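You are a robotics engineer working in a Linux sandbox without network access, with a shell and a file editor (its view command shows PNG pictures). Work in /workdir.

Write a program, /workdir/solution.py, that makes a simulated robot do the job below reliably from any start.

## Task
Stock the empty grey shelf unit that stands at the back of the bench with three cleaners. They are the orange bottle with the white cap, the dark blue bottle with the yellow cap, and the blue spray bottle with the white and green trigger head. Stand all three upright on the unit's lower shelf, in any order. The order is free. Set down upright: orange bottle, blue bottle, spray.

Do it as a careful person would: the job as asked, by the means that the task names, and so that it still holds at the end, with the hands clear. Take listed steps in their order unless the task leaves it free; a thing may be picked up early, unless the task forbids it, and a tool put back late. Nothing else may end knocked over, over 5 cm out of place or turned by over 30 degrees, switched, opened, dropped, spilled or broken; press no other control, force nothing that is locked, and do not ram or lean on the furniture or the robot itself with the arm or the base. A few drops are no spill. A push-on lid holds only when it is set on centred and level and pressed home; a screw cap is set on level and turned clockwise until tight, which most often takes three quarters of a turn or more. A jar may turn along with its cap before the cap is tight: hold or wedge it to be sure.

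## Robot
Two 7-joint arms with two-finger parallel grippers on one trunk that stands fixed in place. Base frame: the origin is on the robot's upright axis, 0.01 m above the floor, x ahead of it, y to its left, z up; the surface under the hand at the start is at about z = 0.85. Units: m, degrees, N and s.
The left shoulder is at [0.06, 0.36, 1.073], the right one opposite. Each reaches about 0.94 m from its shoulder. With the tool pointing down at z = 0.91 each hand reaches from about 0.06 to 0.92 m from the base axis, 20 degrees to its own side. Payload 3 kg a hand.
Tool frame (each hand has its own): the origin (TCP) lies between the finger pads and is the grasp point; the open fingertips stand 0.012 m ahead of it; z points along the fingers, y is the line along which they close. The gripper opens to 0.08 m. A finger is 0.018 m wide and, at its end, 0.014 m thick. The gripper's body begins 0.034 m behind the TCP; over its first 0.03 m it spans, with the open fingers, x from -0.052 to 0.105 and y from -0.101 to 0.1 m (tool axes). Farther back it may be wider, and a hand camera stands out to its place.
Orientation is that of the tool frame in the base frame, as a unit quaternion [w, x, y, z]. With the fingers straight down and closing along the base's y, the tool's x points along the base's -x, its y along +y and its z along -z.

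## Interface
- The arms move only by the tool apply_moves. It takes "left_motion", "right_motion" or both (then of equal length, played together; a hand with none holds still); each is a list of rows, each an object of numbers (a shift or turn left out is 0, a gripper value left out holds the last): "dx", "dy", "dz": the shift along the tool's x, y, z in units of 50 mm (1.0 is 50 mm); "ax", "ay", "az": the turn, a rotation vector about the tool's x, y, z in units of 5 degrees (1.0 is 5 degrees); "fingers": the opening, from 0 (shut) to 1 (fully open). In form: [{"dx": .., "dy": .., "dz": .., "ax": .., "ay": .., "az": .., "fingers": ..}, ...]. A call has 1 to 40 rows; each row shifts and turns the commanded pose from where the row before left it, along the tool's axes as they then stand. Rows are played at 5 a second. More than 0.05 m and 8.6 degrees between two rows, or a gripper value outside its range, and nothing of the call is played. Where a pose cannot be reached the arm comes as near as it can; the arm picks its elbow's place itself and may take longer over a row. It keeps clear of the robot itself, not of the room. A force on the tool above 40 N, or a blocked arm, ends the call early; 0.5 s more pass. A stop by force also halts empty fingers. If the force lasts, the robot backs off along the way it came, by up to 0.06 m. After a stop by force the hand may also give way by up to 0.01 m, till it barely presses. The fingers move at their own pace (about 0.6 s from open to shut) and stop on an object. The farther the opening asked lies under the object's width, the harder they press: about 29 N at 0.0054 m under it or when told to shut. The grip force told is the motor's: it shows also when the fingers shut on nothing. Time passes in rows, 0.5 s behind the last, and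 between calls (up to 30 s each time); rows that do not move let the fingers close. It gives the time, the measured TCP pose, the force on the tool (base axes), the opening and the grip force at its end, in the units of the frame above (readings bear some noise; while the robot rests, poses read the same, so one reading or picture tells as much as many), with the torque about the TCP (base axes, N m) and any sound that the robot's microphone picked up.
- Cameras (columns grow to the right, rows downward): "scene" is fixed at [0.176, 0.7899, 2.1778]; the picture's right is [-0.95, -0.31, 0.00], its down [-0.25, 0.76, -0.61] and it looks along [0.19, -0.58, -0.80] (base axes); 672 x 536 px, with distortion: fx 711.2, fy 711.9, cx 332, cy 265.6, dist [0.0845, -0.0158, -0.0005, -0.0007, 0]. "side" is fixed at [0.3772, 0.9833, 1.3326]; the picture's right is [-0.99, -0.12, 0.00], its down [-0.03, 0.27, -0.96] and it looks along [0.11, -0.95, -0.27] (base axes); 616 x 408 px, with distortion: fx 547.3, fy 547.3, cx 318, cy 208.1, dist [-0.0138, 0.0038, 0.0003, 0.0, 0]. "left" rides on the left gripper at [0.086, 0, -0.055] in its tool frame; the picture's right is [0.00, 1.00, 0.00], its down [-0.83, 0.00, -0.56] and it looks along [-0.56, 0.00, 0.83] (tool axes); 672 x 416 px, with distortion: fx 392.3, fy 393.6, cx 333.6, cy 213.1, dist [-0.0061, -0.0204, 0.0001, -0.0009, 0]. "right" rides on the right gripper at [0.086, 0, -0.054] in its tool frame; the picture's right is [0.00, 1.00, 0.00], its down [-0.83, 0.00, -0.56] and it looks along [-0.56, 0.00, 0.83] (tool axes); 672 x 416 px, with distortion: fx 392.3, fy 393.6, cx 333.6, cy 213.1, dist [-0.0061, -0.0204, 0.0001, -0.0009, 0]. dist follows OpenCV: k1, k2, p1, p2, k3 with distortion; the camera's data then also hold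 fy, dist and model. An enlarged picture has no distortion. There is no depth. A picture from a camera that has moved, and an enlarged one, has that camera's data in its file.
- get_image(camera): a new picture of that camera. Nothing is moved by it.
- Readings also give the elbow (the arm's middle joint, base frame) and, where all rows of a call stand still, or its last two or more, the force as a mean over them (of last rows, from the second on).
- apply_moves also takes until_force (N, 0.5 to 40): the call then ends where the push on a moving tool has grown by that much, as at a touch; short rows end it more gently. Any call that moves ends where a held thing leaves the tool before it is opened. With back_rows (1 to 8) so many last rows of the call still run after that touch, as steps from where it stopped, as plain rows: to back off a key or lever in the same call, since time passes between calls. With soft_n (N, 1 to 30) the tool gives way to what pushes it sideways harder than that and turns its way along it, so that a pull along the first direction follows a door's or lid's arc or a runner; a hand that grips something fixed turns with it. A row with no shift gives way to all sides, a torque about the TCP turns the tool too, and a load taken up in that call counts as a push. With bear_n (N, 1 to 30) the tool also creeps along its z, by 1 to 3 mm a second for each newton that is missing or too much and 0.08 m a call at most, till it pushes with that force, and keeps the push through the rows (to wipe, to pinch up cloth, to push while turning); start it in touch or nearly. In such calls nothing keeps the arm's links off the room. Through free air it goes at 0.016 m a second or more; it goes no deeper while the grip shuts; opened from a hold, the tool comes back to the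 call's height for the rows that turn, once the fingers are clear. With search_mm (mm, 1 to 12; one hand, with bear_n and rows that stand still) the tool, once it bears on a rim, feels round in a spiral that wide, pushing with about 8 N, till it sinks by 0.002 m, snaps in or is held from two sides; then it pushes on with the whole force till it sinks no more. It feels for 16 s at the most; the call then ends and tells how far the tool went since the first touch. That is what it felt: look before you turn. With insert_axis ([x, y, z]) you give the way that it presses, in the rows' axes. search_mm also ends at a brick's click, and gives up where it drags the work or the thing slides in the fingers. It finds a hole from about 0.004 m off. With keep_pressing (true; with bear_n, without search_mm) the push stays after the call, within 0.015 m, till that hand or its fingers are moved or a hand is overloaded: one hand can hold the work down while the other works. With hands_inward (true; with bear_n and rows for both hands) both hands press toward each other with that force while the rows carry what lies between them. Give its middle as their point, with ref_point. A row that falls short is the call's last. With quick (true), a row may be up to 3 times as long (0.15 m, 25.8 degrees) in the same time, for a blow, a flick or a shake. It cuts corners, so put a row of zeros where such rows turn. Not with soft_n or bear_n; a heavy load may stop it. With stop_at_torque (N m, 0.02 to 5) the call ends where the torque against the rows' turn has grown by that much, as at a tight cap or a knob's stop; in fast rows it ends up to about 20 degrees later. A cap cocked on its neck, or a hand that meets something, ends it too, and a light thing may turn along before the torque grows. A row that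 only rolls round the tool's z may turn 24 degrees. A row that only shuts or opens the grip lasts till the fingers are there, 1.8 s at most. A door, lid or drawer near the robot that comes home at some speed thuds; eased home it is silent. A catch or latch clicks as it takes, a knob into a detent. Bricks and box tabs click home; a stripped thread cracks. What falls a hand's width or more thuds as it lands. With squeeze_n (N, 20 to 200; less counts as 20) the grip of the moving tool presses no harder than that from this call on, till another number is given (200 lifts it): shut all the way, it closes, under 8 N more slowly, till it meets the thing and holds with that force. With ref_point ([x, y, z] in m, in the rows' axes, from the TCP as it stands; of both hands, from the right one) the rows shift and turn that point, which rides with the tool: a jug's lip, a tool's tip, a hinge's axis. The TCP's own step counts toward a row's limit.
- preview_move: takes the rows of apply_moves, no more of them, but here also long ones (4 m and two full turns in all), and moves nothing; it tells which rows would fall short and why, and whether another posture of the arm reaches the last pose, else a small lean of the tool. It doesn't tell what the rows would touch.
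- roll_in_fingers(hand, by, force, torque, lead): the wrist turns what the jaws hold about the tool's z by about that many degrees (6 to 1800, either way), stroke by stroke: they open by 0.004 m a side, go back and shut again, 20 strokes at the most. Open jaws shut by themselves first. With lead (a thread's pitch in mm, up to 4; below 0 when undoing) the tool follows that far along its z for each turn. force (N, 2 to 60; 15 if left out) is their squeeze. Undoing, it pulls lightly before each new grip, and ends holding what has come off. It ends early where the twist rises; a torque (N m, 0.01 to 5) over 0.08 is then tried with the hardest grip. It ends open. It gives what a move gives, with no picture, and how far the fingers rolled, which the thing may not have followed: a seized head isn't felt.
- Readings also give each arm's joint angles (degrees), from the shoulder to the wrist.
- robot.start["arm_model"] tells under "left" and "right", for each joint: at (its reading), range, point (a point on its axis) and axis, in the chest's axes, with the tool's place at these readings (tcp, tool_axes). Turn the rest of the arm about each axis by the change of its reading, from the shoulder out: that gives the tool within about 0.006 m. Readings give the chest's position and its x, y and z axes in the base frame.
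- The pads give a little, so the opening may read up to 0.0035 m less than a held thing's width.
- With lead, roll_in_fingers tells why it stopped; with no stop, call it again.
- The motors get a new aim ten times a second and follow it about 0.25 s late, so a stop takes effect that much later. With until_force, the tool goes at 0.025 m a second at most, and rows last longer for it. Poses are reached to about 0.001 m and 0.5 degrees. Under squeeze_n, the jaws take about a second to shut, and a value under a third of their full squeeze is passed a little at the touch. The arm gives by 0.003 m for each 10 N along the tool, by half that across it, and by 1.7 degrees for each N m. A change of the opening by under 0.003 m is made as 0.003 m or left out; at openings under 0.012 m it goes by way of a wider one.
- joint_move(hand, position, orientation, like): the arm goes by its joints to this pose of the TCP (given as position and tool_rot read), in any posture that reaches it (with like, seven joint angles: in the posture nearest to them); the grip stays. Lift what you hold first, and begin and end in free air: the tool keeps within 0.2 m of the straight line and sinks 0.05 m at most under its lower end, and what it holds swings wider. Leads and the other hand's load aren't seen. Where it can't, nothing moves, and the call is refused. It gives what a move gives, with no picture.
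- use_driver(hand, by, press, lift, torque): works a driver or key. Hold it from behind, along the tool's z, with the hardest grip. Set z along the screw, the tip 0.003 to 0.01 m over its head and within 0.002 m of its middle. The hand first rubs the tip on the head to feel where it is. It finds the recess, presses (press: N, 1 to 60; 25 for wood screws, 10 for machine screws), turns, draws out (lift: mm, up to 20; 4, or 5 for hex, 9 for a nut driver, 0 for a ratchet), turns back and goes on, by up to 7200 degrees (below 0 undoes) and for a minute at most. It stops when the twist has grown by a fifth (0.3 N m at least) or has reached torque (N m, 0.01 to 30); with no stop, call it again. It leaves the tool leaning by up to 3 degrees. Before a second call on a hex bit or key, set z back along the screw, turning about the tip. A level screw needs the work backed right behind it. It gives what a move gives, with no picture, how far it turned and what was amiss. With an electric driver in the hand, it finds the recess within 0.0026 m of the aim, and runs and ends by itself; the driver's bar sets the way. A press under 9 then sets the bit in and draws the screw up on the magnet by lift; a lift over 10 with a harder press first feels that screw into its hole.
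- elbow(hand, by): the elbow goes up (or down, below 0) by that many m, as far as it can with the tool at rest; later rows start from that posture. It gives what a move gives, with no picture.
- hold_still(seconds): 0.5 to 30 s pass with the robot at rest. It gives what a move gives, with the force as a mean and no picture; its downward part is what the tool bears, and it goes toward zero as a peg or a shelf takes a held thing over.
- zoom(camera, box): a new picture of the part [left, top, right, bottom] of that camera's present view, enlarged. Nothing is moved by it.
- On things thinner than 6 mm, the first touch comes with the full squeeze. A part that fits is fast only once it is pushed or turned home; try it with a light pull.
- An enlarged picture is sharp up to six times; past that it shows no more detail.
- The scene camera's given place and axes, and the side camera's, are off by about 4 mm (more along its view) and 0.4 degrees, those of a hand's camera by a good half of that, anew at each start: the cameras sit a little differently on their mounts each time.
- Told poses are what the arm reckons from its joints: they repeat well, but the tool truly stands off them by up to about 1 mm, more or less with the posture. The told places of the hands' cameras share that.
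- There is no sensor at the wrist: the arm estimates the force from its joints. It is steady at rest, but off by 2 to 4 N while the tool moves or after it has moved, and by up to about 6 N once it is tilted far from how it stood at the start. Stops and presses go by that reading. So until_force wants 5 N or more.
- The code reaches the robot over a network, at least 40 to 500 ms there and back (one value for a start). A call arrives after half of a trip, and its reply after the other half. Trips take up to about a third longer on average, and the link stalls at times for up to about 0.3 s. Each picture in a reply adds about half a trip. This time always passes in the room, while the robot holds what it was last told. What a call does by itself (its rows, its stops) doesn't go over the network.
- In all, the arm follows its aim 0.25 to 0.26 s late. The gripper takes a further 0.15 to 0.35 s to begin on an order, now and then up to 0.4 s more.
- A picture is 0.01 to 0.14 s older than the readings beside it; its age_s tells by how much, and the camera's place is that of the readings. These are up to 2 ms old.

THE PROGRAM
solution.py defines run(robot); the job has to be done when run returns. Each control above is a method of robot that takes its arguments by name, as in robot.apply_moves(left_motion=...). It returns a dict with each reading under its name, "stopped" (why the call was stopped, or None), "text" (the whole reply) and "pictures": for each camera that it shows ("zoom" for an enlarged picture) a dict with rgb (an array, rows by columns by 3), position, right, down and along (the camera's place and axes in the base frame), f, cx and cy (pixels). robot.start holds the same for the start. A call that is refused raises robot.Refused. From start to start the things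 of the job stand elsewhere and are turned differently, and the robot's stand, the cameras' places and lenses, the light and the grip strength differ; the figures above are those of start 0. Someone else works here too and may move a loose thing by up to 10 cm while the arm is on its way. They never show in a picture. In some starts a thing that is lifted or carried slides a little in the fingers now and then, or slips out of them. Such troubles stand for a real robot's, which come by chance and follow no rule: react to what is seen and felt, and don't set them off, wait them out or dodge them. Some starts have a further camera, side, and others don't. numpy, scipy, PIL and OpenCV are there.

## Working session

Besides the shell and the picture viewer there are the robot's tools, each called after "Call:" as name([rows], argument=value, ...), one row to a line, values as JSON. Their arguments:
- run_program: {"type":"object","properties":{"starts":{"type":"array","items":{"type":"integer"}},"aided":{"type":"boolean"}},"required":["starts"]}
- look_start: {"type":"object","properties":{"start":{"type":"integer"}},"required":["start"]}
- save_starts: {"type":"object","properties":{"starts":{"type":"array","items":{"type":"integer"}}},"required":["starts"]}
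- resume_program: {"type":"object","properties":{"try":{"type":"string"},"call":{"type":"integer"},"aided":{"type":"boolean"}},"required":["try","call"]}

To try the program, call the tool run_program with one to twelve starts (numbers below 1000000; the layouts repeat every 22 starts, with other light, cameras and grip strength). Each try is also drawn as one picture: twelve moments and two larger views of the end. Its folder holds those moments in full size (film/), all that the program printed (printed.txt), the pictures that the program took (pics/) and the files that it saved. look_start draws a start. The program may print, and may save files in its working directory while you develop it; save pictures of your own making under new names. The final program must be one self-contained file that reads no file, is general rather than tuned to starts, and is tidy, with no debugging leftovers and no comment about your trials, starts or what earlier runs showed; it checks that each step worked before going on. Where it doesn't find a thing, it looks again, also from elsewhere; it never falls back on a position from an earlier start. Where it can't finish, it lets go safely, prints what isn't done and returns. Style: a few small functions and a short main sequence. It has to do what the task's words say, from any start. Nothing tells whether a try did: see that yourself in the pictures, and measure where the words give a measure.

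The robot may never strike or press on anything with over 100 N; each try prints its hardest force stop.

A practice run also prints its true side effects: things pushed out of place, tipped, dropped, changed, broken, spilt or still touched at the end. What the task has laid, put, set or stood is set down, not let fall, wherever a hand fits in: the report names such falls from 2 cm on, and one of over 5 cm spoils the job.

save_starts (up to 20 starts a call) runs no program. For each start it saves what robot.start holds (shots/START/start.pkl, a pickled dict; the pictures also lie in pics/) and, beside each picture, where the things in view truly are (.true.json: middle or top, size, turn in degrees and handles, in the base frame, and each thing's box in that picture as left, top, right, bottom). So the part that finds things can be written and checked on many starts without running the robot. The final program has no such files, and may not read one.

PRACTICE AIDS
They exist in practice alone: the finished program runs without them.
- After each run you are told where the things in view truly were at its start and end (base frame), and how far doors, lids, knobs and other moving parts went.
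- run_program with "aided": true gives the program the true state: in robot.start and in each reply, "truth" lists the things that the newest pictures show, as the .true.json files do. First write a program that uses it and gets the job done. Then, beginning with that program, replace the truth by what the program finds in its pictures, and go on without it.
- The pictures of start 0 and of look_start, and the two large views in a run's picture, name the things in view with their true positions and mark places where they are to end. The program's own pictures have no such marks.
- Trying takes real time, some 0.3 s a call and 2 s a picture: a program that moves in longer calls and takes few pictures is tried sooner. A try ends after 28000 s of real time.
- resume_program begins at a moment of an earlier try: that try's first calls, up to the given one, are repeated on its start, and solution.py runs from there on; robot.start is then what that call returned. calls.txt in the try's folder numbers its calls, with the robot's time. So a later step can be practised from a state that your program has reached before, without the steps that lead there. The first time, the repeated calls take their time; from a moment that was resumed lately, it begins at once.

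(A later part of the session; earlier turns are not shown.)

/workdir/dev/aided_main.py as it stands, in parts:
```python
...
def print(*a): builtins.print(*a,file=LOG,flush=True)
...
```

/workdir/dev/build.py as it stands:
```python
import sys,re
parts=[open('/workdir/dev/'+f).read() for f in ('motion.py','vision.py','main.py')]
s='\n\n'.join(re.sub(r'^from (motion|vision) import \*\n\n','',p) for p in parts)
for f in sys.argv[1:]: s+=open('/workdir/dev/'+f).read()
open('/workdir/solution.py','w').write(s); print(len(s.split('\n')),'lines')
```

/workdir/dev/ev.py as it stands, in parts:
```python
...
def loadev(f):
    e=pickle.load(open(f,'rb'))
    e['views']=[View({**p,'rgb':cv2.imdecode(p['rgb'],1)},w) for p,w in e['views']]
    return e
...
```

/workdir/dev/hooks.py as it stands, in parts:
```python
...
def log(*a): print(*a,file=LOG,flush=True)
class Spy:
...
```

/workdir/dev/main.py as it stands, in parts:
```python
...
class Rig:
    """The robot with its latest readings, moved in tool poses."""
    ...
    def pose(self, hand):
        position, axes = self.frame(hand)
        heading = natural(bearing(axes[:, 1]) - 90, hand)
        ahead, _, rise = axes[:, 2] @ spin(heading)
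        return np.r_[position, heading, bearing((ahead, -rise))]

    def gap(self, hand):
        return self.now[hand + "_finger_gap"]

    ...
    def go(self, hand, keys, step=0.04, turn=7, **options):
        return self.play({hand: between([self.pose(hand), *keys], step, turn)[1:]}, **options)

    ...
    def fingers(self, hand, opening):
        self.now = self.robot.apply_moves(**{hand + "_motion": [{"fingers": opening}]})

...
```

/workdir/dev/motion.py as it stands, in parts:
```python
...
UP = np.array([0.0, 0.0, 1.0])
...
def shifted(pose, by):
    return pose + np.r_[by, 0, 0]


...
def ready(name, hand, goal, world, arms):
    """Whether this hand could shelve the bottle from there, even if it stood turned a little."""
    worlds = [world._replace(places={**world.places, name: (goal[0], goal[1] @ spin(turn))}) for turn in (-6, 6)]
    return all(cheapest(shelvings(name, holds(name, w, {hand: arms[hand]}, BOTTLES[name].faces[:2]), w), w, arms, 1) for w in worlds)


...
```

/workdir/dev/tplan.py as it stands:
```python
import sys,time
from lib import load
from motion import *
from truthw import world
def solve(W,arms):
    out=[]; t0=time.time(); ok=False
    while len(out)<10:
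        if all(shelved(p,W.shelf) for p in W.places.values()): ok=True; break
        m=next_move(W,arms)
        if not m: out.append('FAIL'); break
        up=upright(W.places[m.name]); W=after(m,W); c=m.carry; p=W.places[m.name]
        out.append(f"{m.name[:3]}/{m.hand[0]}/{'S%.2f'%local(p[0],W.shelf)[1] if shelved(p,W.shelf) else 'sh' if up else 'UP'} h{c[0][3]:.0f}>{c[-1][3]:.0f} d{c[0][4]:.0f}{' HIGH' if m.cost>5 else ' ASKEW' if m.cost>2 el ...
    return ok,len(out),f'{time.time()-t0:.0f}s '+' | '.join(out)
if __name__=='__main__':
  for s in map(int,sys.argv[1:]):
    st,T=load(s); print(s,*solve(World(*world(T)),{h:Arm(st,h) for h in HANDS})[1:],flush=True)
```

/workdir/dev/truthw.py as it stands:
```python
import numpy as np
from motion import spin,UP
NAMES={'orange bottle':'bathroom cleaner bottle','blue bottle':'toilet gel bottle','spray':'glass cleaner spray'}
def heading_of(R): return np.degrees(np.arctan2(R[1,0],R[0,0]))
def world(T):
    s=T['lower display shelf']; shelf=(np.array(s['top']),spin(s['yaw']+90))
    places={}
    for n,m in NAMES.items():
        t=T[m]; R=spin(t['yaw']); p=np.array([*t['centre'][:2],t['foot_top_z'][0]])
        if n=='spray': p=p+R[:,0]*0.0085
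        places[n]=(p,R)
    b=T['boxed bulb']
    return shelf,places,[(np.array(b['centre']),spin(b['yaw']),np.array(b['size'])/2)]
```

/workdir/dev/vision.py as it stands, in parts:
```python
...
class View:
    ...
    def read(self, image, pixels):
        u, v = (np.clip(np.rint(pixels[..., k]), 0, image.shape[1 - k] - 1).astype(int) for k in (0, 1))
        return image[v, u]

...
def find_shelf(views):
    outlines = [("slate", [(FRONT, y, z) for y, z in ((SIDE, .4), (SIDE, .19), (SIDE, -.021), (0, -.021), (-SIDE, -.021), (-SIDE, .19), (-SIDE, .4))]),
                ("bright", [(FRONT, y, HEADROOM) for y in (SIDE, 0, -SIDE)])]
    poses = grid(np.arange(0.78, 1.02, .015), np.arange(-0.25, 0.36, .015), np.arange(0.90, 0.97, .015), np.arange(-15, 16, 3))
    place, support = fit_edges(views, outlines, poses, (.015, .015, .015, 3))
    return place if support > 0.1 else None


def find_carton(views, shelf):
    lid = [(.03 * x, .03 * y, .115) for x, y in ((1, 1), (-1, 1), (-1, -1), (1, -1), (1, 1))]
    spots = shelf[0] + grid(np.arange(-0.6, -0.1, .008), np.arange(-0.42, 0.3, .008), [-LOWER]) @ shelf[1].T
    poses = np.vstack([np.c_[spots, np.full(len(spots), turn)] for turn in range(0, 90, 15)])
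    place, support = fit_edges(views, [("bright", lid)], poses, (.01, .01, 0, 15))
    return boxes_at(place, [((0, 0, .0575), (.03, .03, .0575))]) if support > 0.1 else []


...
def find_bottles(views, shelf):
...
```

```bash
cd /workdir/runs; grep -E "STOP|MOVED|FALLEN|NOT|n=12" 013_*/log.txt | cut -c1-260; for s in 3 8; do echo == $s; grep -B5 -A6 -E "STOP" 013_start$s/log.txt | cut -c1-120; done; grep -E "^18" ../dev/o2.txt; grep MOVE 013_start7/log.txt 013_start1/log.txt | cut -c1-120
```

```text
013_start3/log.txt:   STOP call 64 stopped in row 3 (left hand): the held thing left the tool; the commanded pose is now the 
013_start6/log.txt:   STOP call 64 stopped in row 3 (right hand): the held thing left the tool; the commanded pose is now the
013_start8/log.txt:   STOP call 17 stopped in row 6 (right hand): the held thing left the tool; the commanded pose is now the
013_start8/log.txt:   STOP call 81 stopped in row 3 (left hand): the held thing left the tool; the commanded pose is now the 
== 3
SURVEY c58 ev5 n=6 ora SHELF [-14.   0.   0.] err[-6. -2.  3.] -2 | blu up [-562. -159.  -70.] err[-2. -0.  3.] -3 | spr
MOVE spray left h-32>-54 d65>65 z1.115 cost 0.24 to [-200.    0.  -70.] 2s
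   homed
   c62 t=132.9 z=1.116 gap=0.0801 Fz=1.9 rel=[  -5.    1. -118.] yaw=2 tilt=0
   c63 t=134.3 z=1.115 gap=0.0241 Fz=2.4 rel=[  -5.    1. -117.] yaw=-0 tilt=0
   STOP call 64 stopped in row 3 (left hand): the held thing left the tool; the commanded pose is now the 
   c64 t=135.5 z=1.145 gap=0.0000 Fz=-0.7 rel=[  -5.    1. -147.] yaw=-1 tilt=1
   c65 t=137.2 z=1.145 gap=0.0801 Fz=-0.7 rel=[  -5.    3. -147.] yaw=-1 tilt=0
   c66 t=138.8 z=1.209 gap=0.0801 Fz=0.7 rel=[  25.    3. -211.] yaw=-1 tilt=0
   c67 t=143.3 z=1.450 gap=0.0801 Fz=-0.9 rel=[ 511. -243. -452.] yaw=-12 tilt=0
SURVEY c77 ev7 n=6 ora SHELF [-13.   0.   0.] err[-5. -1.  3.] -3 | blu up [-562. -159.  -70.] err[-2. -1.  3.] -4 | spr
MOVE spray left h-33>-54 d65>65 z1.115 cost 0.23 to [-200.    0.  -70.] 2s
== 8
MOVE spray right h7>42 d65>65 z1.110 cost 0.26 to [-200.    0.  -70.] 4s
   homed
   c14 t=28.1 z=1.110 gap=0.0800 Fz=0.7 rel=[  -5.    1. -118.] yaw=-2 tilt=0
   c15 t=29.5 z=1.110 gap=0.0240 Fz=0.6 rel=[  -5.    0. -118.] yaw=-1 tilt=0
   c16 t=30.7 z=1.140 gap=0.0240 Fz=-4.9 rel=[  -4.   -0. -118.] yaw=-1 tilt=0
   STOP call 17 stopped in row 6 (right hand): the held thing left the tool; the commanded pose is now the
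   c17 t=32.5 z=1.140 gap=0.0000 Fz=-0.4 rel=[ -22.  -46. -148.] yaw=-15 tilt=0
   c18 t=33.9 z=1.140 gap=0.0800 Fz=-0.3 rel=[ -22.  -46. -148.] yaw=-15 tilt=0
   c19 t=35.5 z=1.204 gap=0.0800 Fz=-0.9 rel=[   8.  -46. -212.] yaw=-15 tilt=0
   c20 t=39.5 z=1.449 gap=0.0800 Fz=1.7 rel=[ 412.   36. -457.] yaw=-11 tilt=0
SURVEY c30 ev3 n=6 ora up [-519.  139.  -70.] err[ 2. -2.  4.] -1 | blu up [-546.  -71.  -70.] err[-1. -2.  4.] 5 | spr 
MOVE spray right h9>42 d65>65 z1.110 cost 0.25 to [-200.   -0.  -70.] 2s
--
SURVEY c75 ev7 n=6 ora up [-519.  139.  -70.] err[ 2. -1.  4.] 1 | blu up [-546.  -71.  -70.] err[-1. -2.  4.] 5 | spr S
MOVE orange bottle left h-5>-42 d65>65 z1.077 cost 0.26 to [-200.    1.  -70.] 2s
   homed
   c79 t=147.8 z=1.076 gap=0.0800 Fz=-1.0 rel=[  -2.   -0. -100.] yaw=179 tilt=0
   c80 t=149.2 z=1.076 gap=0.0360 Fz=0.5 rel=[  -2.   -0. -100.] yaw=179 tilt=0
   STOP call 81 stopped in row 3 (left hand): the held thing left the tool; the commanded pose is now the 
   c81 t=150.4 z=1.107 gap=0.0000 Fz=-0.4 rel=[   9.   -1. -131.] yaw=174 tilt=0
   c82 t=152.1 z=1.107 gap=0.0796 Fz=-1.6 rel=[   9.   -1. -131.] yaw=174 tilt=0
   c83 t=153.7 z=1.171 gap=0.0796 Fz=-0.6 rel=[  39.   -1. -195.] yaw=174 tilt=0
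   c84 t=156.7 z=1.448 gap=0.0796 Fz=-1.3 rel=[ 145. -158. -472.] yaw=-171 tilt=0
SURVEY c94 ev9 n=6 ora up [-510.  136.  -70.] err[ 0. -2.  4.] -1 | blu up [-546.  -71.  -70.] err[-2. -2.  4.] 6 | spr 
MOVE orange bottle left h-12>-42 d65>65 z1.077 cost 0.25 to [-200.    1.  -70.] 2s
18 10 27s spr/l/S0.00 h-120>-37 d35 | blu/l/sh h-133>-45 d65 | blu/l/sh h-45>-45 d65 | blu/l/sh h-45>-45 d65 | blu/l/sh h-45>-45 d65 | blu/l/sh h-45>-45 d65 | blu/l/sh h-45>-45 d65 | blu/l/sh h-45>-45 d65 | blu/l/sh h-45>-45 d65 | blu/l/sh h-45>-45 d65
013_start7/log.txt:MOVE spray right h93>41 d90>90 z1.090 cost 0.19 to [-200.    0.  -70.] 4s
013_start7/log.txt:MOVE spray right h40>33 d35>35 z0.956 cost 0.24 to [-10.   0.   0.] 2s
013_start7/log.txt:MOVE orange bottle left h-92>-43 d65>65 z1.061 cost 0.28 to [-200.    1.  -70.] 3s
013_start7/log.txt:MOVE orange bottle right h-41>3 d22>22 z1.011 cost 0.24 to [-10. 125.   0.] 2s
013_start7/log.txt:MOVE blue bottle right h14>59 d90>90 z1.039 cost 0.27 to [-270.  -54.  -70.] 3s
013_start7/log.txt:MOVE blue bottle right h59>23 d35>35 z0.963 cost 0.37 to [ -10. -124.    0.] 1s
013_start1/log.txt:MOVE spray right h10>59 d65>65 z1.095 cost 0.28 to [-200.  125.  -70.] 4s
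013_start1/log.txt:MOVE spray right h61>33 d35>35 z0.958 cost 0.30 to [-10. 125.   0.] 1s
013_start1/log.txt:MOVE blue bottle right h69>41 d90>90 z1.040 cost 0.25 to [-200.   -2.  -70.] 2s
013_start1/log.txt:MOVE blue bottle right h40>33 d22>22 z0.965 cost 0.14 to [-10.  -2.   0.] 1s
013_start1/log.txt:MOVE orange bottle right h-9>41 d90>90 z1.062 cost 0.18 to [-200. -129.  -70.] 3s
013_start1/log.txt:MOVE orange bottle right h44>13 d35>35 z1.020 cost 0.25 to [ -10. -130.    0.] 1s
```

```bash
cd /workdir/dev; export OMP_NUM_THREADS=1
python - <<'E'
s=open('motion.py').read()
s=s.replace("for turn in (-6, 6)]","for turn in (0, -6, 6)]")
open('motion.py','w').write(s)
E
python tplan.py 18; python build.py hooks.py
```

```text
18 5 55s spr/l/S0.00 h-120>-37 d35 | ora/l/sh h-44>-45 d90 | ora/l/S0.13 h-45>-27 d22 | blu/l/sh h47>0 d90 | blu/l/S-0.12 h12>-7 d35 ASKEW
775 lines
```

Call:
run_program(starts=[10,11,12,13,14,15,16,17,18,19,20,21], aided=true)

```text
start 10: the program ran to its end; ended at 338 s after 133 calls; force stops 0; side effects: none; picture: runs/014_start10/film.png
truly, at the start (base frame, m): bathroom cleaner bottle middle [0.338, 0.187, 0.971], turned -24.0 degrees; lower display shelf top [0.888, 0.083, 0.928], turned -90.0 degrees; toilet gel bottle middle [0.483, 0.116, 0.952], turned -144.0 degrees; glass cleaner spray middle [0.698, 0.13, 0.987], turned -101.0 degrees; bathroom cleaner cap middle [0.338, 0.187, 1.073], turned -24.0 degrees; toilet gel cap middle [0.483, 0.116, 1.053], turned -144.0 degrees; front glass spray trigger middle [0.704, 0.161, 1.072], turned to -0.0 degrees (shut 0.0, open 20.0); boxed bulb middle [0.69, -0.161, 0.916], turned -78.0 degrees
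truly, at the end (base frame, m): bathroom cleaner bottle middle [0.863, -0.032, 1.041], turned 13.0 degrees; lower display shelf top [0.888, 0.083, 0.928], turned -90.0 degrees; toilet gel bottle middle [0.879, 0.22, 1.022], turned 160.0 degrees; glass cleaner spray middle [0.875, 0.099, 1.057], turned -54.0 degrees
truly, parts that move: front glass spray trigger turns from 0 (shut) to 20 (open) degrees: -0 at the start, -0 to -0 on the way, -0 at the end; left bench drawer slides from 0 (shut) to 330 (open) mm: 0 at the start, 0 to 0 on the way, 0 at the end; print key slides from 0 (shut) to 2 (open) mm: -0 at the start, -0 to -0 on the way, -0 at the end; clear key slides from 0 (shut) to 2 (open) mm: -0 at the start, -0 to -0 on the way, -0 at the end; labeller roll lid turns from 0 (shut) to 105 (open) degrees: -0 at the start, -0 to -0 on the way, -0 at the end
All three cleaners stand on the lower shelf.

start 11: the simulator could not run this start; take another

start 12: the program ran to its end; ended at 296 s after 112 calls; force stops 0; side effects: none; picture: runs/014_start12/film.png
truly, at the start (base frame, m): bathroom cleaner bottle middle [0.35, 0.097, 0.969], turned 128.0 degrees; lower display shelf top [0.878, -0.027, 0.926], turned -88.0 degrees; toilet gel bottle middle [0.455, -0.025, 0.95], turned 96.0 degrees; glass cleaner spray middle [0.585, 0.019, 0.985], turned -83.0 degrees; front glass spray trigger middle [0.582, 0.05, 1.07], turned to -0.0 degrees (shut 0.0, open 20.0); bathroom cleaner cap middle [0.35, 0.097, 1.071], turned 128.0 degrees; boxed bulb middle [0.687, -0.303, 0.914], turned -76.0 degrees; toilet gel cap middle [0.455, -0.025, 1.051], turned 96.0 degrees; print key middle [0.727, -0.482, 0.958],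 slid to -0.0 (shut 0.0, open 0.002); clear key middle [0.729, -0.537, 0.958], slid to -0.0 (shut 0.0, open 0.002); labeller roll lid middle [0.814, -0.51, 0.962], turned to -0.0 degrees (shut 0.0, open 105.0); price labeller middle [0.778, -0.571, 0.964], turned -88.0 degrees
truly, at the end (base frame, m): bathroom cleaner bottle middle [0.862, 0.098, 1.039], turned 166.0 degrees; lower display shelf top [0.878, -0.027, 0.926], turned -88.0 degrees; toilet gel bottle middle [0.873, -0.154, 1.02], turned 15.0 degrees; glass cleaner spray middle [0.862, -0.022, 1.055], turned -42.0 degrees
truly, parts that move: front glass spray trigger turns from 0 (shut) to 20 (open) degrees: -0 at the start, -0 to -0 on the way, -0 at the end; print key slides from 0 (shut) to 2 (open) mm: -0 at the start, -0 to -0 on the way, -0 at the end; clear key slides from 0 (shut) to 2 (open) mm: -0 at the start, -0 to -0 on the way, -0 at the end; labeller roll lid turns from 0 (shut) to 105 (open) degrees: -0 at the start, -0 to -0 on the way, -0 at the end; left bench drawer slides from 0 (shut) to 330 (open) mm: 0 at the start, 0 to 0 on the way, 0 at the end
All three cleaners stand on the lower shelf.

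start 13: the simulator could not run this start; take another

start 14: the simulator could not run this start; take another

start 15: the program ran to its end; ended at 303 s after 118 calls; force stops 0; side effects: none; picture: runs/014_start15/film.png
truly, at the start (base frame, m): bathroom cleaner bottle middle [0.365, 0.117, 0.975], turned 35.0 degrees; lower display shelf top [0.911, -0.004, 0.932], turned -88.0 degrees; toilet gel bottle middle [0.299, -0.245, 0.956], turned -73.0 degrees; glass cleaner spray middle [0.464, -0.245, 0.991], turned 68.0 degrees; bathroom cleaner cap middle [0.365, 0.117, 1.077], turned 35.0 degrees; front glass spray trigger middle [0.452, -0.274, 1.076], turned to -0.0 degrees (shut 0.0, open 20.0); toilet gel cap middle [0.299, -0.245, 1.057], turned -73.0 degrees; boxed bulb middle [0.722, -0.282, 0.92], turned -76.0 degrees
truly, at the end (base frame, m): bathroom cleaner bottle middle [0.903, 0.0, 1.045], turned -6.0 degrees; lower display shelf top [0.911, -0.004, 0.932], turned -88.0 degrees; toilet gel bottle middle [0.9, 0.125, 1.026], turned 2.0 degrees; glass cleaner spray middle [0.903, -0.129, 1.061], turned 26.0 degrees
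truly, parts that move: front glass spray trigger turns from 0 (shut) to 20 (open) degrees: -0 at the start, -0 to -0 on the way, -0 at the end; left bench drawer slides from 0 (shut) to 330 (open) mm: 0 at the start, 0 to 0 on the way, 0 at the end; print key slides from 0 (shut) to 2 (open) mm: -0 at the start, -0 to -0 on the way, -0 at the end; clear key slides from 0 (shut) to 2 (open) mm: -0 at the start, -0 to -0 on the way, -0 at the end; labeller roll lid turns from 0 (shut) to 105 (open) degrees: -0 at the start, -0 to -0 on the way, -0 at the end
All three cleaners stand on the lower shelf.

start 16: the simulator could not run this start; take another

start 17: the program crashed; ended at 341 s after 138 calls; force stops 0; side effects: glass spray tipped; glass spray was dropped, not set down; picture: runs/014_start17/film.png
truly, at the start (base frame, m): bathroom cleaner bottle middle [0.421, 0.129, 0.98], turned -30.0 degrees; lower display shelf top [0.904, -0.021, 0.937], turned -95.0 degrees; toilet gel bottle middle [0.453, -0.272, 0.961], turned 119.0 degrees; glass cleaner spray middle [0.578, 0.154, 0.996], turned 132.0 degrees; toilet gel cap middle [0.453, -0.272, 1.062], turned 119.0 degrees; front glass spray trigger middle [0.599, 0.131, 1.081], turned to -0.0 degrees (shut 0.0, open 20.0); bathroom cleaner cap middle [0.421, 0.129, 1.082], turned -30.0 degrees; boxed bulb middle [0.68, -0.264, 0.925], turned -83.0 degrees; print key middle [0.697, -0.453, 0.969], slid to -0.0 (shut 0.0, open 0.002); clear key middle [0.691, -0.508, 0.969], slid to -0.0 (shut 0.0, open 0.002); labeller roll lid middle [0.78, -0.491, 0.973], turned to -0.0 degrees (shut 0.0, open 105.0); price labeller middle [0.736, -0.548, 0.975], turned -95.0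 degrees
truly, at the end (base frame, m): bathroom cleaner bottle middle [0.706, -0.011, 0.981], turned -44.0 degrees; lower display shelf top [0.904, -0.021, 0.937], turned -95.0 degrees; toilet gel bottle middle [0.885, -0.025, 1.031], turned 179.0 degrees; glass cleaner spray middle [0.48, -0.004, 0.89], turned 70.0 degrees
truly, parts that move: front glass spray trigger turns from 0 (shut) to 20 (open) degrees: -0 at the start, -0 to -0 on the way, -0 at the end; print key slides from 0 (shut) to 2 (open) mm: -0 at the start, -0 to -0 on the way, -0 at the end; clear key slides from 0 (shut) to 2 (open) mm: -0 at the start, -0 to -0 on the way, -0 at the end; labeller roll lid turns from 0 (shut) to 105 (open) degrees: -0 at the start, -0 to -0 on the way, -0 at the end; left bench drawer slides from 0 (shut) to 330 (open) mm: 0 at the start, 0 to 0 on the way, 0 at the end
Traceback (most recent call last):
  File "solution.py", line 773, in run
    try: _run(Spy(robot))
         ~~~~^^^^^^^^^^^^
  File "solution.py", line 704, in run
    let_go(rig, move.hand, world.shelf)
    ~~~~~~^^^^^^^^^^^^^^^^^^^^^^^^^^^^^
  File "solution.py", line 771, in let_go
    _let_go(rig,hand,shelf); STATE['held']=None
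    ~~~~~~~^^^^^^^^^^^^^^^^
  File "solution.py", line 691, in let_go
    rig.go(hand, rest)
    ~~~~~~^^^^^^^^^^^^
  File "solution.py", line 619, in go
    return self.play({hand: between([self.pose(hand), *keys], step, turn)[1:]}, **options)
           ~~~~~~~~~^^^^^^^^^^^^^^^^^^^^^^^^^^^^^^^^^^^^^^^^^^^^^^^^^^^^^^^^^^^^^^^^^^^^^^
  File "solution.py", line 614, in play
    self.now = self.robot.apply_moves(**motions, **options)
               ~~~~~~~~~~~~~~~~~~~~~~^^^^^^^^^^^^^^^^^^^^^^
  File "solution.py", line 727, in call
    r=f(**kw); STATE['calls']+=1; self.note(r)
Refused: row 1 steps farther than a row can; nothing moved

start 18: the simulator could not run this start; take another

start 19: the simulator could not run this start; take another

start 20: the simulator could not run this start; take another

start 21: the simulator could not run this start; take another
```

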